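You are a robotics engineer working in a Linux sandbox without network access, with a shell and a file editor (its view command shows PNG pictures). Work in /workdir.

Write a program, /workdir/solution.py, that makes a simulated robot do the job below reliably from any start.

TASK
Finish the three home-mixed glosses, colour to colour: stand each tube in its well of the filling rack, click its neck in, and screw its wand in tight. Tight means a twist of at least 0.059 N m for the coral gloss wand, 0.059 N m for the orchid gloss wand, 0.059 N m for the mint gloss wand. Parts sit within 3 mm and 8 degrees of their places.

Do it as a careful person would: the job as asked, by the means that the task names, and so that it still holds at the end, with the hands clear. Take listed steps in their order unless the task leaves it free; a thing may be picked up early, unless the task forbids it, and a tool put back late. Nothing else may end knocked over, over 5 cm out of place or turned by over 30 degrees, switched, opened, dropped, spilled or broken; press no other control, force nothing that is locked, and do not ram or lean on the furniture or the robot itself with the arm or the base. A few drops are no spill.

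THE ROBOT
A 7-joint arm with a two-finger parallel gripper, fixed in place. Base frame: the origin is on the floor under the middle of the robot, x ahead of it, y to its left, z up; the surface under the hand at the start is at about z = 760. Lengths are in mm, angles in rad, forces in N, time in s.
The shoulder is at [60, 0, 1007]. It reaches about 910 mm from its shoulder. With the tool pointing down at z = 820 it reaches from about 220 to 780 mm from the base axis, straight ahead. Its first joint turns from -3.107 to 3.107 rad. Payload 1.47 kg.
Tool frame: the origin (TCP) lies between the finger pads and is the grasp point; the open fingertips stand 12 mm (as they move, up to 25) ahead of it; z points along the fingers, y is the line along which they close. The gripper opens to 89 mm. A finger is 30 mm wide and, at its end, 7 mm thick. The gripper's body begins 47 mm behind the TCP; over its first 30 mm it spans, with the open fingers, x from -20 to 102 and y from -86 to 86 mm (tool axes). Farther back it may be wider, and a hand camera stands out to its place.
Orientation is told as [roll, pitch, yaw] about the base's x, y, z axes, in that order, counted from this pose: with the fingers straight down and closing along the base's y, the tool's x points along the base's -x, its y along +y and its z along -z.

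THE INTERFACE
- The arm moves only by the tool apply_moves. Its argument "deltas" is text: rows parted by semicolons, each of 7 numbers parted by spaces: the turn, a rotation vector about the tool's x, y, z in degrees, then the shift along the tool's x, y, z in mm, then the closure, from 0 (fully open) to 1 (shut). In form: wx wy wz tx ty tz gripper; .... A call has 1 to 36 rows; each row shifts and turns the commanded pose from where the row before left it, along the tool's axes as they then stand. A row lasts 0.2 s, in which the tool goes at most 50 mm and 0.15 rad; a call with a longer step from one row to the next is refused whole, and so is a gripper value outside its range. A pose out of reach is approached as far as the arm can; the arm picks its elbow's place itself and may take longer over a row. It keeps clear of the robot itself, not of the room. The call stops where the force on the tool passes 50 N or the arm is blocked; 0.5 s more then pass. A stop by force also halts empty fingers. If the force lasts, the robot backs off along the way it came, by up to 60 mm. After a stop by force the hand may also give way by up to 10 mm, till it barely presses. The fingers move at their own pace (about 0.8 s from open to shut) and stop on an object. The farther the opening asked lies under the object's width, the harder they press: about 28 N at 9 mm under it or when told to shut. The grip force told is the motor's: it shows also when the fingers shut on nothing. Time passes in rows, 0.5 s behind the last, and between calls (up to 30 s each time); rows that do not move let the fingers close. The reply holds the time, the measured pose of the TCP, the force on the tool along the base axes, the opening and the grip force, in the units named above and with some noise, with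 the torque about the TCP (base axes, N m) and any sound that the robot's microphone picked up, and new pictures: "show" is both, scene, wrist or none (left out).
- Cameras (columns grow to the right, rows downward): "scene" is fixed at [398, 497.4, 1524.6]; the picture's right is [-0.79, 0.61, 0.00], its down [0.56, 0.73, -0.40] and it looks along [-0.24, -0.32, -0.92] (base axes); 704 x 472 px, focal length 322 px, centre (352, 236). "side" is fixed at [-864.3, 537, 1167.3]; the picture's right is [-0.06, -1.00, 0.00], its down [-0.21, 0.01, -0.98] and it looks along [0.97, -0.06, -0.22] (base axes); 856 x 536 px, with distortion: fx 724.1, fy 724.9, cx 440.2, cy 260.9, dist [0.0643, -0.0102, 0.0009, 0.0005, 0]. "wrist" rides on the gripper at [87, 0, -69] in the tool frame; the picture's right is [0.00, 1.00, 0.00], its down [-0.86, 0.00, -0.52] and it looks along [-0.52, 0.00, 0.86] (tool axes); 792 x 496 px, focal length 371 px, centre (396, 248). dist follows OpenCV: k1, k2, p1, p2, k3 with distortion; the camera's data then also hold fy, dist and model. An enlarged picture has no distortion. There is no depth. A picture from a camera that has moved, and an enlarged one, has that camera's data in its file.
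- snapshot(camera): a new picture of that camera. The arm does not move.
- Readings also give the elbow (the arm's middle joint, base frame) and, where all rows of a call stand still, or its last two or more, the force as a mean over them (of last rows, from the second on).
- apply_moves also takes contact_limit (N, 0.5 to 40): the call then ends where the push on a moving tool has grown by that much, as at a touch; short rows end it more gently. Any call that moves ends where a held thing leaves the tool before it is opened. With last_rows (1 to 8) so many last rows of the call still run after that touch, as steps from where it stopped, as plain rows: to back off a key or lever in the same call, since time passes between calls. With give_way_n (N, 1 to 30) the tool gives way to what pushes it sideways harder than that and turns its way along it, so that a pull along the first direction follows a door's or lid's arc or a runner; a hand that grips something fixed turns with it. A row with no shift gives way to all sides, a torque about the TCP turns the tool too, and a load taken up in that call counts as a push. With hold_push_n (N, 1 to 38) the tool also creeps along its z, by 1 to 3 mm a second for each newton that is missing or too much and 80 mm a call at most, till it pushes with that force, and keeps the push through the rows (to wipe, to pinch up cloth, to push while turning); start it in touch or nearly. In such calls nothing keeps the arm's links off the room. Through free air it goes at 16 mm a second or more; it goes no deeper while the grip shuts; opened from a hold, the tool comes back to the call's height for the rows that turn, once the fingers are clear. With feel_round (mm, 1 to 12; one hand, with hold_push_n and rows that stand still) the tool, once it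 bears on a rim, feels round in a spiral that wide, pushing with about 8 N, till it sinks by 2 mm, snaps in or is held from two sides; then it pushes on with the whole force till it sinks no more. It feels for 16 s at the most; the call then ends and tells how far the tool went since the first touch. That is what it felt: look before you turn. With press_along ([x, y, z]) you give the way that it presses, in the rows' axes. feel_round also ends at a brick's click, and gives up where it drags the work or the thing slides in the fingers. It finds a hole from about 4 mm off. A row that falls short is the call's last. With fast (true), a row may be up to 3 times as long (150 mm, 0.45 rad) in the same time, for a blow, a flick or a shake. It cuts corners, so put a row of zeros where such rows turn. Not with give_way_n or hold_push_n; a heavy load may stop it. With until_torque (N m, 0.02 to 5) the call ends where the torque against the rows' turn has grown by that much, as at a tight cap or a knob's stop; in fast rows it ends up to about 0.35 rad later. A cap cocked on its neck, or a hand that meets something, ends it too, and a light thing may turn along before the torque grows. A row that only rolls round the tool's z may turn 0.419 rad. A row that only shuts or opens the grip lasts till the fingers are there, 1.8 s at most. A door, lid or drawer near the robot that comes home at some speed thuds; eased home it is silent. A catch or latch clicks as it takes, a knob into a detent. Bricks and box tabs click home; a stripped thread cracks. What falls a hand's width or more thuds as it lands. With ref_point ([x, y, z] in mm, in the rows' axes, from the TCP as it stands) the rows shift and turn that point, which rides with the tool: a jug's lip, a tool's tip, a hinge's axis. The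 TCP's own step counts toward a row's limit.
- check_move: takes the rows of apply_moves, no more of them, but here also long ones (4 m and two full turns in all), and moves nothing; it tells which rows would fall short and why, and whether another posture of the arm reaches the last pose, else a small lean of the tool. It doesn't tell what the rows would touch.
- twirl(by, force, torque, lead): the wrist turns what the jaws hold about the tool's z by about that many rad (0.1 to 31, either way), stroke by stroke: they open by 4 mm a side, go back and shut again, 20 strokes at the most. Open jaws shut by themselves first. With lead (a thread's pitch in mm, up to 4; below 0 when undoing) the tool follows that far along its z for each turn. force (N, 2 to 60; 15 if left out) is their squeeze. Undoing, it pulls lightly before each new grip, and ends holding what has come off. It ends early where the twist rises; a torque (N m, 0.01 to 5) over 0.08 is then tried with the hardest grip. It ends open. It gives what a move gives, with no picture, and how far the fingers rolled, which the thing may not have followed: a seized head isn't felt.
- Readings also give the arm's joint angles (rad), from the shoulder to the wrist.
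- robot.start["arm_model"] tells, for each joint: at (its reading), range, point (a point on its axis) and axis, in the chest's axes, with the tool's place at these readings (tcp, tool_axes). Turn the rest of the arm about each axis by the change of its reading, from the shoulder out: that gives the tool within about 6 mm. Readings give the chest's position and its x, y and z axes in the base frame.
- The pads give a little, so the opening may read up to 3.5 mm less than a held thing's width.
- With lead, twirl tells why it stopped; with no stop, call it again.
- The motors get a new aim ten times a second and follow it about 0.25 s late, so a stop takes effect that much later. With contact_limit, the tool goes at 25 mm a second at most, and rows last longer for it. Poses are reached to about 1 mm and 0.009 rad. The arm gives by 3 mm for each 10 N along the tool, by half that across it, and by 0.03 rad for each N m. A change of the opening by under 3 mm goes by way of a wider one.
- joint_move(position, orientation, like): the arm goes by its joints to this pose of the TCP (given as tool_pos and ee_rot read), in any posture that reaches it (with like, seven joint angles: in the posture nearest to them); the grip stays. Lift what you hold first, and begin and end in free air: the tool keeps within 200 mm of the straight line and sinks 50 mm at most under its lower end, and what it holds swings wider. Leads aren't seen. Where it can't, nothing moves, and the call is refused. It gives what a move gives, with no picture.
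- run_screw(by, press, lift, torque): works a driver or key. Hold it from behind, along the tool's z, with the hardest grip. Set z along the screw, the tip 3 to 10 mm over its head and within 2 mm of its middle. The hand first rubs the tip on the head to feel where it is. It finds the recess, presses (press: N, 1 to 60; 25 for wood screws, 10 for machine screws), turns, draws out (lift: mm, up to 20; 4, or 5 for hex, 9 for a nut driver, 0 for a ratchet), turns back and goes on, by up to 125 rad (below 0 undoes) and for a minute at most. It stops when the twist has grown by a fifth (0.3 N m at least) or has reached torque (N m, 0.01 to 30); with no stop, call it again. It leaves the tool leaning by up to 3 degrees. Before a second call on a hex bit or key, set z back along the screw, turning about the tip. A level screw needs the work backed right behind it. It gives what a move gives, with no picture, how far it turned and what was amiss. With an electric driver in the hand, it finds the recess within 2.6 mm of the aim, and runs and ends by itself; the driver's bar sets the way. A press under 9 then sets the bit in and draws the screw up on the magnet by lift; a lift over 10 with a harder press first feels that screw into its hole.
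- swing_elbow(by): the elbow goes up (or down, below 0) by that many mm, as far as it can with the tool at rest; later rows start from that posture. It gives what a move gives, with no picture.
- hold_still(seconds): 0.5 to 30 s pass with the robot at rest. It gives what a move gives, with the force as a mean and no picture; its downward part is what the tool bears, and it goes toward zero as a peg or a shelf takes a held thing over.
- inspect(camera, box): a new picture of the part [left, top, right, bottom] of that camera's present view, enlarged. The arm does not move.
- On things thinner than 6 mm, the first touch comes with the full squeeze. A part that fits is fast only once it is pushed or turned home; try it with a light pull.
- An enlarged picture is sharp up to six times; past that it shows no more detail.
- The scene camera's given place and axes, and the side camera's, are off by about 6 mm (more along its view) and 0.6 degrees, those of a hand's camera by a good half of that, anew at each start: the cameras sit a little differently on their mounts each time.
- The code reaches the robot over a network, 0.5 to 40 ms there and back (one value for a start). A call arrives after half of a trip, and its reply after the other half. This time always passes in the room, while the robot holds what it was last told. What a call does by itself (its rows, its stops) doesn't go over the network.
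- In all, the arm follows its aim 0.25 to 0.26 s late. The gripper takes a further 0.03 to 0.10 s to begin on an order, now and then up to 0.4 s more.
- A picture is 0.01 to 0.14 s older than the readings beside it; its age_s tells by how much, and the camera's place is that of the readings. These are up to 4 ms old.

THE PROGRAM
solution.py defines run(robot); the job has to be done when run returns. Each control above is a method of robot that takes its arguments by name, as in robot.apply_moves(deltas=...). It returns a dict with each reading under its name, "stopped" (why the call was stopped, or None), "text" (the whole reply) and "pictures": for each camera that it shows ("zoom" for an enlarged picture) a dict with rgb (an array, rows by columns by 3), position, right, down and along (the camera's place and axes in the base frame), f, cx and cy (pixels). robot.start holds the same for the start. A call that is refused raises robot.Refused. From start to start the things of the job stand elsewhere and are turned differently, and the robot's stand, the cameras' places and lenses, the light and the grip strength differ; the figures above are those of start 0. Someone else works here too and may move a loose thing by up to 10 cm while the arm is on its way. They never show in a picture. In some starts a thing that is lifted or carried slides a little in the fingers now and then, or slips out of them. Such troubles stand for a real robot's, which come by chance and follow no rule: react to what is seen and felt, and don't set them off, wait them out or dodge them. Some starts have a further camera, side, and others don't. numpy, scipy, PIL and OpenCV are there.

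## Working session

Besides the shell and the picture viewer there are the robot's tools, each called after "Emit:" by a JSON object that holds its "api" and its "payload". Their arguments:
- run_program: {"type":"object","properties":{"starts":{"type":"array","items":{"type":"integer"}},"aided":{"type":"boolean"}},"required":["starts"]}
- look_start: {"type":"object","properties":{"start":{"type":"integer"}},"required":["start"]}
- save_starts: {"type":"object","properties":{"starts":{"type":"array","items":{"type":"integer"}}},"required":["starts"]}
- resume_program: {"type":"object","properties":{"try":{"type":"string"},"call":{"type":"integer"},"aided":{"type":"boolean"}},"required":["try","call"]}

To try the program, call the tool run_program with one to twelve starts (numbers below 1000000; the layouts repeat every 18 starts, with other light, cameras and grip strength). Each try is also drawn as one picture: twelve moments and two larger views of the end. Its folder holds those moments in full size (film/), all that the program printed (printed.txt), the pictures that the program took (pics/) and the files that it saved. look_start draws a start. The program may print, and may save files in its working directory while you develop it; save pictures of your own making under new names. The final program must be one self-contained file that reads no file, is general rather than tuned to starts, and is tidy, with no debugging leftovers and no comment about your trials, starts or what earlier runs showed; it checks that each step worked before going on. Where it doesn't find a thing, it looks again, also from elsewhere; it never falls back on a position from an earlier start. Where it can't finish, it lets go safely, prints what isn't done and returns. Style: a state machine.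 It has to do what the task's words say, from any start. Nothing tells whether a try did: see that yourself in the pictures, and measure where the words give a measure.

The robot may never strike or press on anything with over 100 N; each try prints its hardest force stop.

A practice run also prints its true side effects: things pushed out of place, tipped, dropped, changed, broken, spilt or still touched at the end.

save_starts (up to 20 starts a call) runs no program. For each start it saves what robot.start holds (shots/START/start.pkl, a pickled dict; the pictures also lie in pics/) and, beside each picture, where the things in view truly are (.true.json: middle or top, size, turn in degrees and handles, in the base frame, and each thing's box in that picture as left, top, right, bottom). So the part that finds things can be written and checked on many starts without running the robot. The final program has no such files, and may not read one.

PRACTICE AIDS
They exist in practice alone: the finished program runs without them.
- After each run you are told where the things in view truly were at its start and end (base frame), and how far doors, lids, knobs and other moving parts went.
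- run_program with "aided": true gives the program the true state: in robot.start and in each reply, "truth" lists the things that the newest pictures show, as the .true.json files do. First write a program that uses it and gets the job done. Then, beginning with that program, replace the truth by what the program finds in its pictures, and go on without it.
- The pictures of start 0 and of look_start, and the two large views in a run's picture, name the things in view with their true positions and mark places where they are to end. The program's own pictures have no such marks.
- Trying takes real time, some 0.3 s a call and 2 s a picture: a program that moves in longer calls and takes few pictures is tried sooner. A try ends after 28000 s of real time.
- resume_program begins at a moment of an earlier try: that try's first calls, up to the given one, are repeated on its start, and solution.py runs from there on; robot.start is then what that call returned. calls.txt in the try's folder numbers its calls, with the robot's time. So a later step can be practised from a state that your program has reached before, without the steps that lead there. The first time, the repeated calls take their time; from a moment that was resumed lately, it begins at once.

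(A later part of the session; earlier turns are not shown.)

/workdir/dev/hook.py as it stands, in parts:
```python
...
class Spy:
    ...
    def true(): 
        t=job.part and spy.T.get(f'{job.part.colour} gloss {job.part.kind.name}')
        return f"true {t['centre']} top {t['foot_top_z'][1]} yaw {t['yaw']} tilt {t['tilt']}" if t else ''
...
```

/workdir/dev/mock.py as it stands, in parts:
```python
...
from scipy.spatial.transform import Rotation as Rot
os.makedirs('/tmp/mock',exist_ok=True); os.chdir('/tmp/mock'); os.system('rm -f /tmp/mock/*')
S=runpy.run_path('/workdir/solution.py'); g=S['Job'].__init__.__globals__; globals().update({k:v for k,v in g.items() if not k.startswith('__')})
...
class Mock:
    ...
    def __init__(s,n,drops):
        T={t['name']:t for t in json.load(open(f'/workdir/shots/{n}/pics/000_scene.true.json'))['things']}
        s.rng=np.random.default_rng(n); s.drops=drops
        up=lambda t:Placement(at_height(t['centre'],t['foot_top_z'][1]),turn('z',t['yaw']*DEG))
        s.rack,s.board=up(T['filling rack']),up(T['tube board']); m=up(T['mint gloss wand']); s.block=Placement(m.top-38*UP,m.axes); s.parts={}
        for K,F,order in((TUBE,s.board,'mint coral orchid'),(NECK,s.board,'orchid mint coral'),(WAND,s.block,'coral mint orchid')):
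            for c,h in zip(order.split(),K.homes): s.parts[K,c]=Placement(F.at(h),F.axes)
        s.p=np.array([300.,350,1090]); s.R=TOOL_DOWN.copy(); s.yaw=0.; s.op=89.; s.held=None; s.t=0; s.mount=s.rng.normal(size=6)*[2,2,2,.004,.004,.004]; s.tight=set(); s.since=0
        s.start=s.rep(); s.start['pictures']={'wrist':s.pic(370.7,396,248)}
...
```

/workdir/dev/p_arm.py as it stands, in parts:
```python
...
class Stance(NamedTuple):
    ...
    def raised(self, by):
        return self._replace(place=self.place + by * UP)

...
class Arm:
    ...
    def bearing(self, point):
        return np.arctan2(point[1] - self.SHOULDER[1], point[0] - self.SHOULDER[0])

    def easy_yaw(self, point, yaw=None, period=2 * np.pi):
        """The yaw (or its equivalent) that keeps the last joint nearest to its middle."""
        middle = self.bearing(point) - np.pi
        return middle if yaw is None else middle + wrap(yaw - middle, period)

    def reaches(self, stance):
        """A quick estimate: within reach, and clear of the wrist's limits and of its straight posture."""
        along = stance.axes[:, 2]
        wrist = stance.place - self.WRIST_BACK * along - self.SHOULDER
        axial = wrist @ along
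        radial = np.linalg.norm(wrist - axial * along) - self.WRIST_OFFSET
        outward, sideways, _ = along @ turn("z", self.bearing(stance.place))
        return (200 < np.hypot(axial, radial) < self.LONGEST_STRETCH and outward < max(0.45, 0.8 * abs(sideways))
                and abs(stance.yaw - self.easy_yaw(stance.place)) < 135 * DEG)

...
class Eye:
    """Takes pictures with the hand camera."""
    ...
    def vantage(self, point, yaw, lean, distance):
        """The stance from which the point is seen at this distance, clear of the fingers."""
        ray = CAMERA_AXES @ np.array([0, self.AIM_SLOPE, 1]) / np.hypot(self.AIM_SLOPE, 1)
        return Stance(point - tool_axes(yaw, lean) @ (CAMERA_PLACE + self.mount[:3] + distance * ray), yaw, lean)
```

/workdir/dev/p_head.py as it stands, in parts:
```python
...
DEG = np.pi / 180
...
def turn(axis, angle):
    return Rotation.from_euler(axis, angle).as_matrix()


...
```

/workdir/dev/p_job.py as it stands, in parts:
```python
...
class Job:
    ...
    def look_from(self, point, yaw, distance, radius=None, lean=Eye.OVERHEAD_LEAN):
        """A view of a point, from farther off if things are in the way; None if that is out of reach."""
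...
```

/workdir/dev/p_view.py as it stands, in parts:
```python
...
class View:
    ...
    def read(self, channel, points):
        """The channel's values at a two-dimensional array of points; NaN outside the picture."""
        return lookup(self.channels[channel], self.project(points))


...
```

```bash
                  self.poses[RACK].at(label + lattice((-29, 29), (-16, -14), (-RACK.size[2], 0), 60))]
        for other in self.parts:
            if other.colour == part.colour and other is not part:
                things.append(other.placement.at(lattice((-13, 13), (-13, 13), (other.kind.body.bottom - 2, 0), 60)))
        return things


# ---------------------------------------------------------------- Planning a grip and a delivery

class Grip(NamedTuple):
    stance: Stance
    held: Placement  # of the part, in the tool frame


class Goal(NamedTuple):
    """Where a part's middle is to be, the tool's yaw there, and the part's tilt about the closing line."""
    middle: np.ndarray
    yaw: float
    tilt: float = 0.0
    is_seat: bool = False

    def placement(self, kind):
        axes = turn("z", self.yaw) @ turn("y", self.tilt)
        return Placement(self.middle - axes @ kind.middle, axes)

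    def stance(self, kind, held):
        lean = wrap(upright_lean(held.axes) + self.tilt)
        return Stance(self.middle - tool_axes(self.yaw, lean) @ held.at(kind.middle), self.yaw, lean)

    def approach(self, kind, held):
        return self.stance(kind, held).raised(12 + kind.sink * self.is_seat)


def upright_lean(axes):
    """The lean at which a part with these axes in the tool frame stands upright."""
    return np.arctan2(axes[0, 2], -axes[2, 2])


def squared_up(placement, pivot):
    """A placement in the tool frame, once the pads have centred and aligned the part."""
    axes = tool_axes(0, upright_lean(placement.axes)).T
    return Placement(placement.at(pivot) * [1, 0, 1] - axes @ pivot, axes)


class Planner:
    """Finds a grip on a part and a goal for it, both within reach and clear of all else."""

    LEANS = np.arange(-36, 61, 6) * DEG
    SHIFTS = lattice((-14, 14), (0, 0), (-6, 16), 2)
    HOVER = 35.0

    def __init__(self, arm, scene, part):
        self.arm, self.scene, self.part, self.kind = arm, scene, part, part.kind
        self.relief = Relief(scene.table, scene.things(part), 2)
        self.skyline, self.skyline_with_part = scene.skyline(part), scene.skyline()

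    def admits(self, stance):
        return (self.LEANS[0] - 3 * DEG < stance.lean < self.LEANS[-1] + 3 * DEG and self.arm.reaches(stance)
                and self.relief.clearance(stance) > 1.2)

    def grip_yaws(self, placement):
        lines = sorted(placement.axes.T[:2], key=lambda line: abs(line[2]))
        if self.kind.is_round and abs(placement.axes[2, 2]) < 0.98:
            lines = [np.cross(placement.axes[:, 2], UP)]
        lines = lines[:1] + [line for line in lines[1:] if abs(line[2]) < 0.25]
        return [self.arm.easy_yaw(placement.top, np.arctan2(-line[0], line[1]) + half)
                for line in lines for half in (0, np.pi)]

    def grips(self, placement):
        """The grips in which the pads get enough of the part's waist, the plainest first."""
        upper, lower = self.kind.waist
        half = 4 if self.kind.is_round else 10
        waist, pivot = lattice((-half, half), (0, 0), (-lower, -upper), 1.5), -(upper + lower) / 2 * UP
        plain, options = (FINGER_REACH - (lower - upper) / 2) * UP, []
        for yaw, lean in itertools.product(self.grip_yaws(placement), self.LEANS):
            axes = tool_axes(yaw, lean)
            place = placement.at(pivot) - axes @ plain
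            held = squared_up(placement.seen_from(place, axes), pivot)
            touched = held.at(waist) + self.SHIFTS[:, None]
            shares = ((np.abs(touched[..., 0]) < 15.1) & (touched[..., 2] < FINGER_REACH + 0.1)).mean(axis=1)
            strain = abs(lean) + 0.3 * abs(yaw - self.arm.easy_yaw(place))
            for shift, share in zip(self.SHIFTS, shares):
                if share > 0.35 and held.at(self.kind.hull)[:, 2].min() + shift[2] > -40:
                    grip = Grip(Stance(place - axes @ shift, yaw, lean), Placement(held.top + shift, held.axes))
                    options.append((strain - 2 * share + np.linalg.norm(shift) / 30, grip))
        return (grip for _, grip in sorted(options, key=lambda option: option[0]) if self.admits(grip.stance))

    def yaws_at(self, point, yaw, step):
        easy = self.arm.easy_yaw(point)
        return sorted((self.arm.easy_yaw(point, yaw + k) for k in np.arange(0, 2 * np.pi - 0.01, step)),
                      key=lambda option: abs(option - easy))

    def seat_goals(self):
        seat = self.scene.seat(self.part)
        return [Goal(seat.at(self.kind.middle), yaw, is_seat=True)
                for yaw in self.yaws_at(seat.top, seat.yaw, (15 if self.kind.is_round else 90) * DEG)]

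    def standing_goals(self):
        return [Goal(spot - self.kind.middle, yaw) for spot in self.scene.free_spots()
                for yaw in self.yaws_at(spot, self.scene.poses[RACK].yaw, 30 * DEG)]

    def lying_goals(self):
        return [Goal(spot + 11 * UP, self.arm.easy_yaw(spot) + swing * DEG, tilt * DEG)
                for spot in self.scene.free_spots() for swing in (90, -90, 65, -65) for tilt in (90, -90)]

    def upright_goals(self):
        """Where a part that lies is stood up: a wand cannot stand on the table."""
        return self.seat_goals() if self.kind is WAND else self.standing_goals()

    def pairs(self, grips, goals):
        for grip in grips:
            leans = {tilt: wrap(upright_lean(grip.held.axes) + tilt) for tilt in {goal.tilt for goal in goals}}
            for goal in goals:
                if abs(leans[goal.tilt]) < 65 * DEG and self.admits(goal.stance(self.kind, grip.held)):
                    yield grip, goal

    def way_to_grip(self, grip):
        return self.skyline_with_part.route(self.arm.stance, grip.stance.raised(self.HOVER))

    def way_to_goal(self, grip, goal):
        shape = np.vstack([HAND, grip.held.at(self.kind.hull)])
        return self.skyline.route(grip.stance, goal.approach(self.kind, grip.held), shape)

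    def choose(self, grips, goals, in_hand=False):
        """The first grip and goal to which the arm finds its way, or None."""
        tried = set()
        for grip, goal in self.pairs(grips, goals):
            key = (grip.stance.yaw, grip.stance.lean, goal.yaw, goal.tilt, *goal.middle)
            if key not in tried and len(tried) < 200:
                tried.add(key)
                route = [] if in_hand else self.way_to_grip(grip) + [grip.stance]
                route += self.way_to_goal(grip, goal) + [goal.stance(self.kind, grip.held)]
                if all(map(self.arm.reaches, route)) and self.arm.can_follow(route):
                    return grip, goal
        return None

    def from_the_table(self):
        """Straight to the seat if the part stands; else it is stood up, if need be after being laid anew."""
        placement = self.part.placement
        if placement.tilt < DEG:
            plan = self.choose(self.grips(placement), self.seat_goals())
            if plan:
                return plan
        grips = list(self.grips(placement))
        plan = self.choose(grips, self.upright_goals())
        for goal in self.lying_goals():
            if not plan and any(self.pairs(grips, [goal])):
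                if any(self.pairs(self.grips(goal.placement(self.kind)), self.upright_goals())):
                    plan = self.choose(grips, [goal])
        return plan

    def from_the_hand(self, held, may_seat):
        goals = self.seat_goals() * may_seat + self.standing_goals() * (self.kind is not WAND) + self.lying_goals()
        return self.choose([Grip(self.arm.stance, held)], goals, in_hand=True)
E
cat > dev/p_job.py <<'E'


# ---------------------------------------------------------------- The job

class State(Enum):
    SURVEY = auto()
    CALIBRATE = auto()
    CHOOSE = auto()
    LOCATE = auto()
    SEARCH = auto()
    PLAN = auto()
    GRASP = auto()
    CARRY = auto()
    SET_DOWN = auto()
    INSERT = auto()
    CHECK = auto()
    CLICK = auto()
    SCREW = auto()
    REGROUP = auto()
    PARK = auto()
    END = auto()


class Job:
    """The state machine. Each state is the method of its name and returns the next state."""

    MOST_SETBACKS = 10
    # Turn and lean of the tool in degrees, distance, and shift along the rack.
    CALIBRATION_VIEWS = ((90, 22, 280, 0), (0, 24, 260, 0), (0, 24, 260, -130), (0, 24, 260, 130), (0, -3, 240, 0),
                         (-55, 40, 260, 0), (-90, -15, 290, 0), (-90, 25, 280, 0))
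    # Turn and lean of the tool in degrees, for the slanted views of a stray part.
    SLANTED_VIEWS = ((90, -8), (-90, -8), (0, -8), (70, 48), (-70, 48), (45, 5), (-45, 5))
    # Where a part is tried in turn, about the middle of its mouth.
    FEELING_ROUND = np.vstack([np.zeros((1, 3)), ring(1.2, 6), ring(2.4, 9)])

    def __init__(self, robot):
        self.robot = robot
        self.arm = Arm(robot)
        self.eye = Eye(robot, self.arm)
        self.scene = Scene()
        self.first_views = []
        self.failed_setups = 0
        self.part = None         # the one being worked on
        self.held = None         # its placement in the tool frame
        self.grip = self.goal = None
        self.may_seat = False    # whether the grip is known well enough to seat the part

    def run(self):
        state = State.SURVEY
        while state is not State.END:
            try:
                state = getattr(self, state.name.lower())()
            except (Setback, self.robot.Refused) as setback:
                print(f"{state.name.lower()}, {self.part or 'setting up'}: {setback}")
                state = State.REGROUP

    # Moving and looking.

    def travel(self, stance):
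        shape = HAND if self.held is None else np.vstack([HAND, self.held.at(self.part.kind.hull)])
        self.arm.follow(self.scene.skyline(self.held and self.part).route(self.arm.stance, stance, shape))

    def front_yaw(self, pose):
        """The tool's yaw that is square to a pose and has the camera on the far side."""
        return self.arm.easy_yaw(pose.top, pose.yaw - np.pi / 2, np.pi)

    def look_from(self, point, yaw, distance, radius=None, lean=Eye.OVERHEAD_LEAN):
        """A view of a point, from farther off if things are in the way; None if that is out of reach."""
        skyline = self.scene.skyline(self.held and self.part)
        stances = (self.eye.vantage(point, yaw, lean, distance + more) for more in range(0, 200, 10))
        stance = next((s for s in stances if skyline.clearance(s) > 15), None)
        if stance is None or not self.arm.reaches(stance):
            return None
        self.travel(stance)
        return self.eye.look(point, radius)

    def look_down(self, point, yaw, distance, radius=None):
        """A view of a point from above, or as near to that as the arm reaches."""
        for back in range(0, 200, 20):
            nearer = point - back * turn("z", self.arm.bearing(point))[:, 0]
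            if self.arm.reaches(self.eye.vantage(nearer, yaw, Eye.OVERHEAD_LEAN, distance).raised(20)):
                view = self.look_from(nearer, yaw, distance, radius and radius + back)
                if view:
                    return view
        raise Setback("the camera cannot be brought over the place")

    def find_fixture(self, fixture, radius=120):
        """Looks down on a fixture and notes its pose; gives the view, or None if it is not there."""
        guess = self.scene.poses[fixture]
        for distance, reach in ((260, 15), (260 + 2 * radius, radius), (260, 15)):
            view = self.look_down(guess.top, self.front_yaw(guess), distance, 95 if reach == 15 else None)
            pose, score = scan(view, fixture.outlines, guess, reach, reach * 0.4 * DEG)
            if score > 0.6:
                guess, agreement = fit(view, fixture.outlines, pose, (4.0, 3.0, 2.0))
                if reach == 15 and agreement > 0.5:
                    self.scene.put(fixture, guess)
                    return view
        return None

    def follow_rack(self):
        """From over the rack, with a part in hand: makes sure that the rack is where it was."""
        rack, view = self.scene.poses[RACK], self.eye.look()
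        labels = [Outline.rectangle(colour, LABELS[slot], 52, 22) for colour, slot in self.scene.slots.items()]
        pose, agreement = fit(view, labels, scan(view, labels, rack, 12, 4 * DEG, cell=1.5, turn_step=DEG)[0])
        if agreement < 0.2:
            if self.find_fixture(RACK) is None:
                raise Setback("the rack is not to be seen")
        elif np.linalg.norm(pose.at(WELLS) - rack.at(WELLS), axis=1).max() > 1.2:
            self.scene.put(RACK, pose)

    def see_upright(self, pose, radius=8):
        """Looks straight down on the part, which should stand near a pose; gives its pose or None."""
        kind = self.part.kind
        view = self.look_down(pose.top, self.front_yaw(pose), 180, 45)
        outlines = kind.outlines(self.part.colour)
        rough, _ = scan(view, outlines, pose, radius, 0 if kind.is_round else 15 * DEG, cell=1.0)
        seen, agreement = fit(view, outlines, rough, (2.0, 1.5))
        return seen if agreement > 0.6 else None

    def see_stray(self, point):
        """Looks from several sides at what lies near a point; gives its placement if it is the part."""
        part, known, yaw = self.part, self.scene.lookalikes(self.part), self.arm.easy_yaw(point)
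        views = [self.look_down(point, yaw, 220, 70)]
        for point in patches(views[0], part.colour, known, point)[:1]:
            span = [views[0].on_plane(views[0].project(point), self.scene.table + z) for z in (5, 100)]
            for swing, lean in self.SLANTED_VIEWS:
                view = len(views) < 4 and self.look_from(point, yaw + swing * DEG, 200, 60, lean * DEG)
                views += [view] if view else []
            placement, score = find_placement(views, part.kind, part.colour, known, span)
            if score > 0.27:
                return placement
        return None

    def see_held(self):
        """Measures the part in the fingers, in case it has slid."""
        arm, kind = self.arm, self.part.kind
        expected = self.held.carried(arm.measured_place, arm.measured_axes)
        view = self.eye.look(expected.at(0.8 * kind.middle), 14 + 0.3 * kind.length)
        pivot = expected.local(arm.measured_place + 15 * arm.measured_axes[:, 2])
        _, staying = settle([view], kind.prisms, expected, pivot, [0.25, 0.3, 0.3, 0.003, 0.004, 0.005], draws=600)
        lower = Placement(expected.top - 3 * UP, expected.axes)
        seen, sliding = settle([view], kind.prisms, lower, pivot, [0.6, 0.3, 5.0, 0.003, 0.035, 0.005])
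        if sliding > staying + 0.04 and np.linalg.norm(seen.at(kind.middle) - expected.at(kind.middle)) > 1.5:
            self.held = squared_up(seen.seen_from(view.tool_place, view.tool_axes), pivot)

    def touch_top(self, pose, force=3):
        """Sets the shut fingertips on the part's top; gives how far over this pose they bear."""
        arm, over = self.arm, pose.top + (FINGER_REACH + 14) * UP
        self.travel(Stance(over, self.front_yaw(pose), 0.0))
        arm.set_opening(0)
        arm.move(over - 22 * UP, step=2, contact_limit=force)
        excess = arm.measured_place[2] + 0.3 * arm.reading["ft_force"][2] - FINGER_REACH - pose.top[2]
        arm.go(over, settle=0)
        arm.set_opening(OPEN_WIDTH)
        return excess

    def reach_round(self, stance):
        """Lowers the open fingers round the part."""
        arm = self.arm
        if not arm.move(*stance, step=8, contact_limit=4):
            if arm.measured_place[2] > stance.place[2] + 3:
                raise Setback("the fingers met something on the way down")
            arm.go(arm.place + UP)
        arm.send(arm.still_rows(1))

    def require_hold(self):
        if not self.arm.holds_a_part:
            raise Setback("it is not between the fingers")

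    def let_go(self):
        self.arm.set_opening(OPEN_WIDTH)
        self.held = None
        self.arm.go(self.arm.place + Planner.HOVER * UP, step=15, settle=0)

    def note(self, placement, holder):
        self.part.placement, self.part.holder = placement, holder

    # The states.

    def survey(self):
        """Sweeps the camera over the table until the rack, the board and the block are found."""
        arm, scene, start = self.arm, self.scene, self.arm.bearing(self.arm.place)
        spots = [(start + k * 30 * DEG, reach) for reach in (590, 470, 690) for k in range(-4, 5)]
        scores, found = dict.fromkeys((RACK, BOARD, BLOCK), 0.7), {}
        while spots and min(scores.values()) < 0.85:
            middle = np.mean([arm.bearing(pose.top) for pose in found.values()] or [start])
            spots.sort(key=lambda s: abs(s[0] - middle) + 0.1 * abs(s[0]) + abs(s[1] - 590) / 110)
            bearing, reach = spots.pop(0)
            point = at_height(Arm.SHOULDER + reach * turn("z", bearing)[:, 0], scene.table)
            view = abs(bearing) < 150 * DEG and self.look_from(point, bearing - np.pi, 490)
            if view:
                self.first_views.append(view)
                for fixture in [f for f in scores if scores[f] < 0.92]:
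                    guess = Pose(point + fixture.size[2] * UP, 0.0)
                    pose, score = scan(view, fixture.outlines, guess, 330, np.pi, cell=3.0, turn_step=4 * DEG)
                    if score > scores[fixture]:
                        found[fixture], scores[fixture] = pose, score
        if len(found) < 3:
            raise Setback("the rack, the tube board or the wand block is not to be seen")
        scene.poses = found
        return State.CALIBRATE

    def calibrate(self):
        """Finds the camera's true seat from views of the rack's labels, and which colour is where."""
        scene, rack, views = self.scene, self.scene.poses[RACK], []
        for swing, lean, distance, aside in self.CALIBRATION_VIEWS:
            stance = self.eye.vantage(rack.at([aside, -20, 0]), self.front_yaw(rack) + swing * DEG, lean * DEG, distance)
            if self.arm.reaches(stance):
                self.travel(stance)
                views.append(self.eye.look(rack.at([0, -20, 0]), 105 if swing else 85))
        mount, rack, agreement = calibrate(views, LABEL_OUTLINES, rack)
        if agreement < 0.6 or len(views) < 5:
            raise Setback("the views of the rack do not agree")
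        self.eye.mount, scene.poses[RACK], scene.table = mount, rack, rack.top[2] - RACK.size[2]
        scene.slots = colours_at(views[1], rack.at(LABELS))
        for view in self.first_views:
            view.remount(mount)
        parts = []
        for fixture in (BLOCK, BOARD):
            scene.poses[fixture].top[2] = scene.table + fixture.size[2]
            view = self.find_fixture(fixture)
            if view is None:
                raise Setback(f"the {fixture.name} is gone")
            pose = scene.poses[fixture]
            for kind in [k for k in KINDS if k.fixture is fixture]:
                for colour, slot in colours_at(view, pose.at(kind.homes) + kind.body.top * UP).items():
                    home = kind.homes[slot]
                    parts.append(Part(kind, colour, home, Placement.upright(Pose(pose.at(home), pose.yaw)), fixture))
        scene.parts = sorted(parts, key=lambda part: KINDS.index(part.kind))
        return State.CHOOSE

    def choose(self):
        """Takes the next part: all tubes, then all necks, then all wands."""
        waiting = [part for part in self.scene.parts if not part.done]
        given_up = {part.colour for part in waiting if part.setbacks > self.MOST_SETBACKS}
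        self.part = next((part for part in waiting if part.colour not in given_up), None)
        if self.part is None:
            return State.PARK
        if self.arm.contorted:
            self.arm.straighten(self.scene.table + 260)
        return State.LOCATE

    def locate(self):
        """Looks for the part in its holder, which may have been moved, and in its seat."""
        part, scene = self.part, self.scene
        if part.holder is RACK and self.find_fixture(RACK) and self.see_upright(scene.seat(part), 12):
            return State.CHECK
        pose = self.see_upright(scene.home(part))
        if pose is None and self.find_fixture(part.kind.fixture):
            pose = self.see_upright(scene.home(part))
        if pose is None:
            return State.SEARCH
        self.note(Placement.upright(pose), part.kind.fixture)
        return State.PLAN

    def search(self):
        """Looks round the part's last place for patches of its colour, and at each of them closely."""
        part, scene, examined = self.part, self.scene, []
        self.find_fixture(RACK)
        last = at_height(part.placement.top, scene.table + 25)

        def oldness(point):
            about = (at_height(point, scene.table + 10) + lattice((-8, 8), (-8, 8), (0, 0), 4))[None]
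            return any(np.nan_to_num(lookup(colour_map(view, part.colour, scene.lookalikes(part)),
                                            view.project(about)), nan=-1).max() > 0.2 for view in self.first_views)

        for spot in [last, *(last + ring(200, 6))]:
            view = self.look_from(spot, self.arm.easy_yaw(spot), 380)
            points = patches(view, part.colour, scene.lookalikes(part), last) if view else []
            for point in sorted(points, key=oldness)[:3]:
                if all(np.linalg.norm(point - other) > 20 for other in examined):
                    examined.append(point)
                    placement = self.see_stray(point)
                    if placement:
                        return self.take_up(placement)
        raise Setback("it is not to be seen")

    def take_up(self, placement):
        """Notes where a stray part has been found; gives the state with which to go on."""
        seat = self.scene.seat(self.part)
        if np.linalg.norm(placement.top - seat.top) < (10 if self.part.kind is WAND else 3):
            self.note(placement, RACK)
            return State.CHECK
        if placement.tilt < 5 * DEG:
            placement = Placement.upright(self.see_upright(placement.pose, 3) or placement.pose)
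        self.note(placement, None)
        return State.PLAN

    def plan(self):
        planner = Planner(self.arm, self.scene, self.part)
        if self.held:
            plan = planner.from_the_hand(self.held, self.may_seat and self.part.setbacks <= self.MOST_SETBACKS)
        else:
            if self.arm.contorted and self.part.holder is None:
                self.arm.straighten(self.scene.table + 260)
            plan = planner.from_the_table()
        if plan is None:
            raise Setback("the hand finds no way to move it")
        self.grip, self.goal = plan
        return State.CARRY if self.held else State.GRASP

    def grasp(self):
        arm, part = self.arm, self.part
        arm.set_opening(OPEN_WIDTH)
        self.travel(self.grip.stance.raised(Planner.HOVER))
        self.reach_round(self.grip.stance)
        reached = part.placement.seen_from(arm.measured_place, arm.measured_axes)
        arm.set_opening(0)
        self.require_hold()
        self.held, self.may_seat = squared_up(reached, -np.mean(part.kind.waist) * UP), self.goal.is_seat
        part.holder = None
        return State.CARRY

    def carry(self):
        arm, planner = self.arm, Planner(self.arm, self.scene, self.part)
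        arm.follow(planner.way_to_goal(Grip(arm.stance, self.held), self.goal), step=20)
        self.require_hold()
        return State.INSERT if self.goal.is_seat else State.SET_DOWN

    def set_down(self):
        """Puts the part on the table, to take it anew."""
        arm, part = self.arm, self.part
        arm.move(self.goal.stance(part.kind, self.held).place - 5 * UP, step=2, contact_limit=2)
        self.note(self.goal.placement(part.kind), None)
        self.let_go()
        part.setbacks += 1
        if part.setbacks > self.MOST_SETBACKS:
            return State.CHOOSE
        placement = self.see_stray(self.goal.middle)
        return self.take_up(placement) if placement else State.SEARCH

    def insert(self):
        """Lowers the part into its mouth, feeling round for it if it catches."""
        arm, scene, part, kind = self.arm, self.scene, self.part, self.part.kind
        planned = scene.seat(part)
        self.follow_rack()
        seat = scene.seat(part)
        if np.linalg.norm(arm.place[:2] - self.goal.stance(kind, self.held).place[:2]) > 5:
            return State.PLAN
        self.see_held()
        goal = self.goal._replace(middle=seat.at(kind.middle), yaw=self.goal.yaw + seat.yaw - planned.yaw)
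        seated = goal.stance(kind, self.held)
        arm.sounds, height = "", seated.place[2] + kind.sink
        for aside in self.FEELING_ROUND:
            arm.go(at_height(seated.place + aside, height + 4), seated.yaw, seated.lean, step=10, settle=2)
            self.require_hold()
            arm.move(seated.place + aside - 5 * UP, step=3, contact_limit=3)
            if kind is not WAND and "snap" not in arm.sounds and arm.measured_place[2] > seated.place[2] + 1.5:
                arm.press(8)
            height = arm.measured_place[2]
            if "snap" in arm.sounds or height < seated.place[2] + kind.slack:
                break
        if "snap" not in arm.sounds and height > seated.place[2] + max(kind.slack, kind.sink / 5):
            self.may_seat = False
            arm.go(seated.place + (kind.sink + 12) * UP, step=10)
            raise Setback("it does not go in")
        self.note(Placement.upright(seat), RACK)
        self.let_go()
        return State.CHECK

    def check(self):
        """Makes sure that the part stands in its mouth."""
        part, seat = self.part, self.scene.seat(self.part)
        pose = self.see_upright(seat, 12)
        if pose is None or np.linalg.norm(pose.top - seat.top) > (10 if part.kind is WAND else 2.5):
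            part.holder = None
            raise Setback("it does not stand in its place")
        if part.kind is WAND:
            return State.SCREW
        self.note(Placement.upright(pose), RACK)
        if part.kind is NECK:
            return State.CLICK
        if abs(self.touch_top(pose, 5)) > 1.5:
            part.holder = None
            raise Setback("it does not stand on the floor of its well")
        part.done = True
        return State.CHOOSE

    def click(self):
        """Presses the neck home unless it has been heard to snap in, and feels its height."""
        if abs(self.touch_top(self.part.placement.pose, 3 if "snap" in self.arm.sounds else 25)) > 1.2:
            self.arm.sounds = ""
            raise Setback("it has not clicked in")
        self.part.done = True
        return State.CHOOSE

    def screw(self):
        """Turns the wand home, then measures the twist that it withstands and feels its height."""
        arm, part, seat = self.arm, self.part, self.scene.seat(self.part)
        stance = Stance(seat.top, self.front_yaw(seat), 0.0)
        tight = Pose(seat.top - THREAD_TRAVEL * UP, seat.yaw)
        self.travel(stance.raised(Planner.HOVER + 5))
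        self.reach_round(stance)
        arm.set_opening(0)
        self.require_hold()
        arm.twirl(by=22, lead=THREAD_LEAD, torque=1.3 * TIGHT_TWIST)
        arm.set_opening(OPEN_WIDTH)
        arm.go(tight.top, stance.yaw, 0.0, settle=2)
        rest = arm.mean_twist()
        arm.set_opening(13)
        arm.move(arm.place, stance.yaw - 20 * DEG)
        twist = arm.mean_twist() - rest
        self.let_go()
        if abs(self.touch_top(tight)) > 1.2 or twist < 1.3 * TIGHT_TWIST:
            raise Setback("it is not tight")
        self.note(Placement.upright(tight), RACK)
        part.done = True
        return State.CHOOSE

    def regroup(self):
        """After a setback: goes on with what is held, or frees the hand and looks again."""
        arm, part = self.arm, self.part
        if part is None:
            self.failed_setups += 1
            return State.SURVEY if self.failed_setups < 3 else State.PARK
        part.setbacks += 1
        if self.held:
            part.placement = self.held.carried(arm.measured_place, arm.measured_axes)
            if arm.holds_a_part and part.setbacks <= self.MOST_SETBACKS + 2:
                return State.PLAN
            if arm.holds_a_part:
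                arm.move(at_height(arm.place, self.scene.table), step=5, contact_limit=2)
            part.placement = Placement(at_height(arm.place, self.scene.table), np.eye(3))
        self.held = None
        arm.set_opening(OPEN_WIDTH)
        return State.CHOOSE

    def park(self):
        self.arm.move(at_height(self.arm.place, max(self.arm.place[2], self.scene.table + 230)))
        left = [str(part) for part in self.scene.parts if not part.done] if self.scene.parts else ["all parts"]
        print("Not done: " + ", ".join(left) if left else "All three glosses are finished.")
        return State.END


def run(robot):
    Job(robot).run()
E
cat > build.sh <<'E'
#!/bin/bash
# build.sh [extra files]: with no argument the final program
cd /workdir; cat dev/p_head.py dev/p_arm.py dev/p_view.py dev/p_solid.py dev/p_stray.py dev/p_things.py dev/p_plan.py dev/p_job.py "$@" > solution.py; python -c "import ast;ast.parse(open('solution.py').read())"; python -m pyflakes solution.py 2>/dev/null | head; wc -l solution.py
E
sed -i "s/for _f in (.*): exec/for _f in ('p_head','p_arm','p_view','p_solid','p_stray','p_things','p_plan'): exec/" dev/common.py
python - <<'E'
def sub(f,*pairs):
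    s=open(f).read()
    for a,b in pairs:
        assert a in s,(f,a); s=s.replace(a,b)
    open(f,'w').write(s)
sub('/workdir/dev/hook.py',
("('see_upright','see_held','touch_top','screw'): setattr","('see_upright','see_held','touch_top','see_stray','find_fixture'): setattr"),
("name in('see_upright','see_held','touch_top')","name in('see_upright','see_held','touch_top','see_stray')"),
("('scan','fit','settle','calibrate')","('scan','fit','calibrate','find_placement','patches')"),
("            if not state:","            if name=='plan' and job.goal: spy.P('    grip',fmt(tuple(job.grip.stance)),'goal',fmt(tuple(job.goal)),'lean %.0f'%(job.goal.stance(job.part.kind,job.grip.held).lean/DEG))\n            if not state:"),
("    if isinstance(x,tuple)","    if isinstance(x,list): return str([np.round(v).tolist() for v in x])\n    if isinstance(x,tuple)"),
("            elif name!='hold_still':","            elif name=='check_move':\n                if 'fall short' in rep['text']: s.P('  check',rep['text'][:160])\n            elif name=='joint_move': s.P('  joint_move',s.job.arm.reading['joint angles'],'->',rep['joint angles'])\n            elif name!='hold_still':"),
("    if 'tweak' in G","    mt=job.arm.mean_twist; job.arm.mean_twist=wrap_(mt,'mean_twist')\n    if 'tweak' in G"))
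sub('/workdir/dev/mock.py',
("    def check_move(s,deltas): return s.rep()","    def check_move(s,deltas): assert deltas.count(';')<36; return s.rep()"),
("[b,0,0,0,0,0,b-s.yaw-np.pi]","[b,0,0,0,0,1,b-s.yaw-np.pi]"),
("if contact_limit and ((np.linalg.norm(d[:2])<3 and d[2]<0) or low>0)","if contact_limit and ((np.linalg.norm(d[:2])<3 and d[2]<0) or low>0)"),
("if s.p[2]-25<z: s.p[2]=z+25","if s.p[2]-24.5<z: s.p[2]=z+24.5"))
E
./build.sh dev/hook.py; export OMP_NUM_THREADS=1; time timeout 300 python dev/mock.py 0; grep -c . /tmp/mock/log.txt; grep "grip\|SETB" /tmp/mock/log.txt | cut -c1-200
```

```text
1499 solution.py
MOCK release coral tube off seat [0.  0.1 0. ] top [284.6 443.3 826. ] axis [ 0. -0.  1.]
MOCK release orchid tube off seat [0.1 0.1 0. ] top [328.5 399.5 826. ] axis [ 0. -0.  1.]
MOCK release mint tube off seat [0.1 0.2 0. ] top [372.3 355.7 826. ] axis [ 0. -0.  1.]
MOCK release coral neck off seat [0.  0.1 0. ] top [284.5 443.4 846. ] axis [0. 0. 1.]
MOCK release orchid neck off seat [0.2 0.2 0. ] top [328.5 399.6 846. ] axis [0. 0. 1.]
MOCK release mint neck off seat [0.1 0.2 0. ] top [372.3 355.7 846. ] axis [-0.  0.  1.]
MOCK release coral wand off seat [-0.1  0.1  0. ] top [284.4 443.3 881. ] axis [ 0. -0.  1.]
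MOCK release coral wand off seat [-0.1  0.1 -5. ] top [284.4 443.3 876. ] axis [ 0. -0.  1.]
MOCK release orchid wand off seat [0.2 0.2 0. ] top [328.5 399.5 881. ] axis [ 0. -0.  1.]
MOCK release orchid wand off seat [ 0.2  0.2 -5. ] top [328.5 399.5 876. ] axis [ 0. -0.  1.]
MOCK release mint wand off seat [0.1 0.2 0. ] top [372.3 355.7 881. ] axis [-0.  0.  1.]
MOCK release mint wand off seat [ 0.1  0.2 -5. ] top [372.3 355.7 876. ] axis [-0.  0.  1.]
All three glosses are finished.
239
    grip ([126.0474 584.3881 826.5674], -1.901, 0.000) goal ([284.4644 443.2143 797.0674], -2.356, 0.000, True) lean 0
    grip ([178.9847 566.1386 826.5674], -1.902, 0.000) goal ([328.3304 399.399  797.0674], -2.356, 0.000, True) lean 0
    grip ([ 73.0945 602.5457 826.5674], -1.901, 0.000) goal ([372.1963 355.5837 797.0674], -2.356, 0.000, True) lean 0
    grip ([160.816  513.1734 802.7674], -1.903, 0.000) goal ([284.4726 443.2745 832.0674], -2.354, 0.000, True) lean 0
    grip ([ 54.8787 549.6532 802.7674], -1.902, 0.000) goal ([328.4108 399.4644 832.0674], -2.353, 0.000, True) lean 0
    grip ([107.8036 531.4922 802.7674], -1.901, 0.000) goal ([372.196  355.7009 832.0674], -2.354, 0.000, True) lean 0
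    grip ([452.8116 293.4497 859.5674], -2.233, 0.000) goal ([284.3802 443.249  836.0674], -2.090, 0.000, True) lean 0
    grip ([541.0397 224.4653 859.5674], -2.233, 0.000) goal ([328.4243 399.4497 836.0674], -2.092, 0.000, True) lean 0
    grip ([496.8982 258.9293 859.5674], -2.233, 0.000) goal ([372.1424 355.668  836.0674], -2.355, 0.000, True) lean 0
real	0m55.131s
user	0m52.076s
sys	0m1.701s
```

```bash
cd /workdir; wc -l dev/p_*.py; sed -i "s#os.makedirs('/tmp/mock',exist_ok=True); os.chdir('/tmp/mock'); os.system('rm -f /tmp/mock/\*')#D='/tmp/mock'+sys.argv[1]; os.makedirs(D,exist_ok=True); os.chdir(D); os.system(f'rm -f {D}/*')#" dev/mock.py; export OMP_NUM_THREADS=1; (timeout 570 python dev/mock.py 8 coraltube=lie mintneck=lie coralwand=lie > /tmp/a.txt 2>&1 &); time timeout 570 python dev/mock.py 0 orchidtube=flip coralneck=stand mintwand=lie | cut -c1-150; sleep 20; cut -c1-150 /tmp/a.txt
```

```text
  228 dev/p_arm.py
   46 dev/p_head.py
  436 dev/p_job.py
  234 dev/p_plan.py
  144 dev/p_solid.py
   68 dev/p_stray.py
   98 dev/p_things.py
  180 dev/p_view.py
 1434 total
MOCK release coral tube off seat [0.  0.1 0. ] top [284.6 443.3 826. ] axis [ 0. -0.  1.]
MOCK drop orchid tube flip [226. 367. 911.] [ 0.  0. -1.]
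carry, the orchid tube: the move stopped short (the held thing left the tool)
MOCK release orchid tube off seat [-55.4 -95.4 -56. ] top [272.9 304.  770. ] axis [ 0.862 -0.508 -0.   ]
set_down, the orchid tube: the camera cannot be brought over the place
search, the orchid tube: the camera cannot be brought over the place
search, the orchid tube: the camera cannot be brought over the place
search, the orchid tube: the camera cannot be brought over the place
search, the orchid tube: the camera cannot be brought over the place
search, the orchid tube: the camera cannot be brought over the place
search, the orchid tube: the camera cannot be brought over the place
search, the orchid tube: the camera cannot be brought over the place
search, the orchid tube: the camera cannot be brought over the place
MOCK release mint tube off seat [0.1 0.3 0. ] top [372.3 355.8 826. ] axis [ 0. -0.  1.]
MOCK drop coral neck stand [354. 444. 813.] [0. 0. 1.]
carry, the coral neck: the move stopped short (the held thing left the tool)
MOCK release coral neck off seat [-0.1  0.1  0. ] top [284.4 443.3 846. ] axis [0. 0. 1.]
MOCK release mint neck off seat [0.1 0.1 0. ] top [372.3 355.6 846. ] axis [-0. -0.  1.]
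MOCK release coral wand off seat [-0.2  0.1  0. ] top [284.4 443.3 881. ] axis [0. 0. 1.]
MOCK release coral wand off seat [-0.2  0.1 -5. ] top [284.4 443.3 876. ] axis [0. 0. 1.]
MOCK drop mint wand lie [228. 210. 914.] [0.32 0.95 0.  ]
carry, the mint wand: the move stopped short (the held thing left the tool)
search, the mint wand: the camera cannot be brought over the place
search, the mint wand: the camera cannot be brought over the place
search, the mint wand: the camera cannot be brought over the place
search, the mint wand: the camera cannot be brought over the place
search, the mint wand: the camera cannot be brought over the place
search, the mint wand: the camera cannot be brought over the place
search, the mint wand: the camera cannot be brought over the place
search, the mint wand: the camera cannot be brought over the place
search, the mint wand: the camera cannot be brought over the place
search, the mint wand: the camera cannot be brought over the place
Not done: the orchid tube, the orchid neck, the orchid wand, the mint wand
Traceback (most recent call last):
  File "/workdir/dev/mock.py", line 86, in <module>
    m=Mock(int(sys.argv[1]),dict(a.split('=') for a in sys.argv[2:])); S['run'](m)
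  File "/workdir/dev/mock.py", line 18, in __init__
    s.rack,s.board=up(T['filling rack']),up(T['tube board']); m=up(T['mint gloss wand']); s.block=Placement(m.top-38*UP,m.axes); s.parts={}
                      ~^^^^^^^^^^^^^^^^
KeyError: 'filling rack'
real	2m40.130s
user	2m31.098s
sys	0m6.674s
```

```bash
cd /workdir; cat > dev/ed.py <<'E'
def sub(f,*pairs):
    f='/workdir/dev/'+f; s=open(f).read()
    for a,b in pairs:
        assert a in s,(f,a); s=s.replace(a,b)
    open(f,'w').write(s)
E
python - <<'E'
exec(open('/workdir/dev/ed.py').read())
sub('p_arm.py',('200 < np.hypot','175 < np.hypot'))
sub('p_job.py',('''        for back in range(0, 200, 20):
            nearer = point - back * turn("z", self.arm.bearing(point))[:, 0]
            if self.arm.reaches(self.eye.vantage(nearer, yaw, Eye.OVERHEAD_LEAN, distance).raised(20)):
                view = self.look_from(nearer, yaw, distance, radius and radius + back)
                if view:
                    return view
''','''        slants = [(0, lean) for lean in np.linspace(Eye.OVERHEAD_LEAN, -12 * DEG, 5)]
        for back, lean in slants + [(back, Eye.OVERHEAD_LEAN) for back in range(20, 200, 20)]:
            nearer = point - back * turn("z", self.arm.bearing(point))[:, 0]
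            view = self.look_from(nearer, yaw, distance, radius and radius + back, lean)
            if view:
                return view
'''),
('''            view = self.look_from(spot, self.arm.easy_yaw(spot), 380)
''','''            yaw = self.arm.easy_yaw(spot)
            view = self.look_from(spot, yaw, 380) or self.look_from(spot, yaw, 380, lean=0.0)
'''))
sub('mock.py',("T={t['name']:t for t in json.load(open(f'/workdir/shots/{n}/pics/000_scene.true.json'))['things']}","T={t['name']:t for f in __import__('glob').glob(f'/workdir/shots/{n}/pics/*.true.json') for t in json.load(open(f))['things']}"))
E
python - <<'E'
import json,glob,numpy as np
for n in range(18):
    T={t['name']:t for f in glob.glob(f'/workdir/shots/{n}/pics/*.true.json') for t in json.load(open(f))['things']}
    print(n,[(k[:9],int(np.hypot(T[k]['centre'][0]-60,T[k]['centre'][1])),int(np.degrees(np.arctan2(T[k]['centre'][1],T[k]['centre'][0]-60))),T[k]['yaw']) for k in ('filling rack','tube board','mint gloss wand') if k in T])
E
```

```text
0 [('filling r', 472, 56, -45.0), ('tube boar', 560, 84, -19.0), ('mint glos', 507, 30, -38.0)]
1 [('filling r', 531, 60, -45.0), ('tube boar', 650, 84, -45.0), ('mint glos', 528, 32, -57.0)]
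2 [('mint glos', 659, 14, -69.0)]
3 [('filling r', 562, 44, -45.0), ('tube boar', 585, 67, -28.0), ('mint glos', 581, 21, -38.0)]
4 [('filling r', 513, 49, -45.0), ('mint glos', 523, 21, -51.0)]
5 [('filling r', 562, 44, -45.0), ('tube boar', 582, 65, -56.0), ('mint glos', 577, 20, -41.0)]
6 [('filling r', 564, 49, -45.0), ('mint glos', 577, 24, -49.0)]
7 [('filling r', 514, 49, -45.0), ('mint glos', 553, 20, -42.0)]
8 [('tube boar', 665, 72, -51.0), ('mint glos', 649, 24, -29.0)]
9 [('filling r', 466, 37, -45.0), ('tube boar', 480, 66, -63.0), ('mint glos', 547, 10, -18.0)]
10 [('filling r', 514, 49, -45.0), ('tube boar', 546, 72, -28.0), ('mint glos', 563, 24, -55.0)]
11 [('filling r', 515, 38, -45.0), ('tube boar', 515, 63, -31.0), ('mint glos', 608, 15, -55.0)]
12 [('filling r', 562, 44, -45.0), ('mint glos', 650, 19, -49.0)]
13 [('mint glos', 649, 25, -43.0)]
14 [('mint glos', 657, 28, -44.0)]
15 [('filling r', 514, 49, -45.0), ('tube boar', 543, 73, -31.0), ('mint glos', 560, 24, -26.0)]
16 [('filling r', 613, 44, -45.0), ('tube boar', 626, 68, -40.0), ('mint glos', 620, 23, -39.0)]
17 [('filling r', 512, 44, -45.0), ('tube boar', 541, 68, -30.0), ('mint glos', 575, 17, -28.0)]
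```

```bash
cd /workdir; ./build.sh dev/hook.py; export OMP_NUM_THREADS=1; (timeout 570 python dev/mock.py 16 coraltube=lie mintneck=lie coralwand=lie > /tmp/a.txt 2>&1 &); time timeout 570 python dev/mock.py 9 orchidtube=flip coralneck=lie mintwand=lie | grep -v "seat .*0\. \] top" | cut -c1-150; sleep 20; grep -v "seat .*0\. \] top" /tmp/a.txt| cut -c1-150; grep -h "grip" /tmp/mock9/log.txt /tmp/mock16/log.txt | grep -v "0.000) goal"
```

```text
1500 solution.py
MOCK drop orchid tube flip [ 351.  164. 1007.] [ 0.  0. -1.]
carry, the orchid tube: the move stopped short (the held thing left the tool)
MOCK release orchid tube off seat [ -63.5 -104.3  -55.9] top [370.9 189.  770.1] axis [ 0.586 -0.81   0.001]
MOCK release orchid tube off seat [-80.2 -80.9  -8. ] top [354.2 212.4 818. ] axis [ 0.001 -0.002  1.   ]
MOCK release mint tube off seat [-0. -0.  0.] top [478.2 249.5 826. ] axis [0. 0. 1.]
MOCK drop coral neck lie [353. 244. 768.] [0.78 0.63 0.  ]
carry, the coral neck: the move stopped short (the held thing left the tool)
MOCK release coral neck off seat [ -37.2 -124.5  -57.8] top [353.3 212.7 788.2] axis [-0.017  0.001  1.   ]
MOCK release coral wand off seat [-0.3  0.1 -5. ] top [390.2 337.3 876. ] axis [-0.  0.  1.]
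MOCK release orchid wand off seat [-0.3 -0.2 -5. ] top [434.  293.2 876. ] axis [-0.  0.  1.]
MOCK drop mint wand lie [ 451.   99. 1009.] [ 0.87 -0.5   0.  ]
carry, the mint wand: the move stopped short (the held thing left the tool)
MOCK release mint wand off seat [-150.9   -0.4 -110.5] top [327.3 249.1 770.5] axis [-0.587  0.81   0.006]
MOCK release mint wand off seat [-0.3  0.1 -5. ] top [477.9 249.6 876. ] axis [ 0.001 -0.003  1.   ]
All three glosses are finished.
    grip ([349.1756 144.3656 787.3665], -1.667, 1.047) goal ([353.7675 212.7347 771.1894], -0.944, 1.571, False) lean -30
    grip ([367.268  194.2462 790.4926], -4.085, -0.524) goal ([353.7675 212.7347 789.1894], -3.403, 0.000, False) lean 60
    grip ([362.6695 251.5061 791.6294], -2.458, -0.524) goal ([353.6888 212.6837 774.1894], -3.403, 0.000, False) lean 61
    grip ([331.8877 242.8976 791.0982], -0.943, -0.524) goal ([477.8975 249.3528 836.1894], -1.570, 0.000, True) lean 60
    grip ([424.301  649.8159 789.98  ], -2.633, 0.314) goal ([424.765  353.7085 771.1078], -0.801, -1.571, False) lean 18
    grip ([409.1373 370.0164 790.3661], -0.802, -0.524) goal ([424.765  353.7085 789.1078], -3.402, 0.000, False) lean 60
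    grip ([434.6758 343.5938 790.2039], -3.945, -0.524) goal ([424.7654 353.6234 774.1078], -3.402, 0.000, False) lean 62
    grip ([398.8127 380.5379 790.6095], -0.800, -0.524) goal ([461.3693 478.1938 836.1078], -3.142, 0.000, True) lean 60
real	4m59.422s
user	4m27.408s
sys	0m8.346s
```

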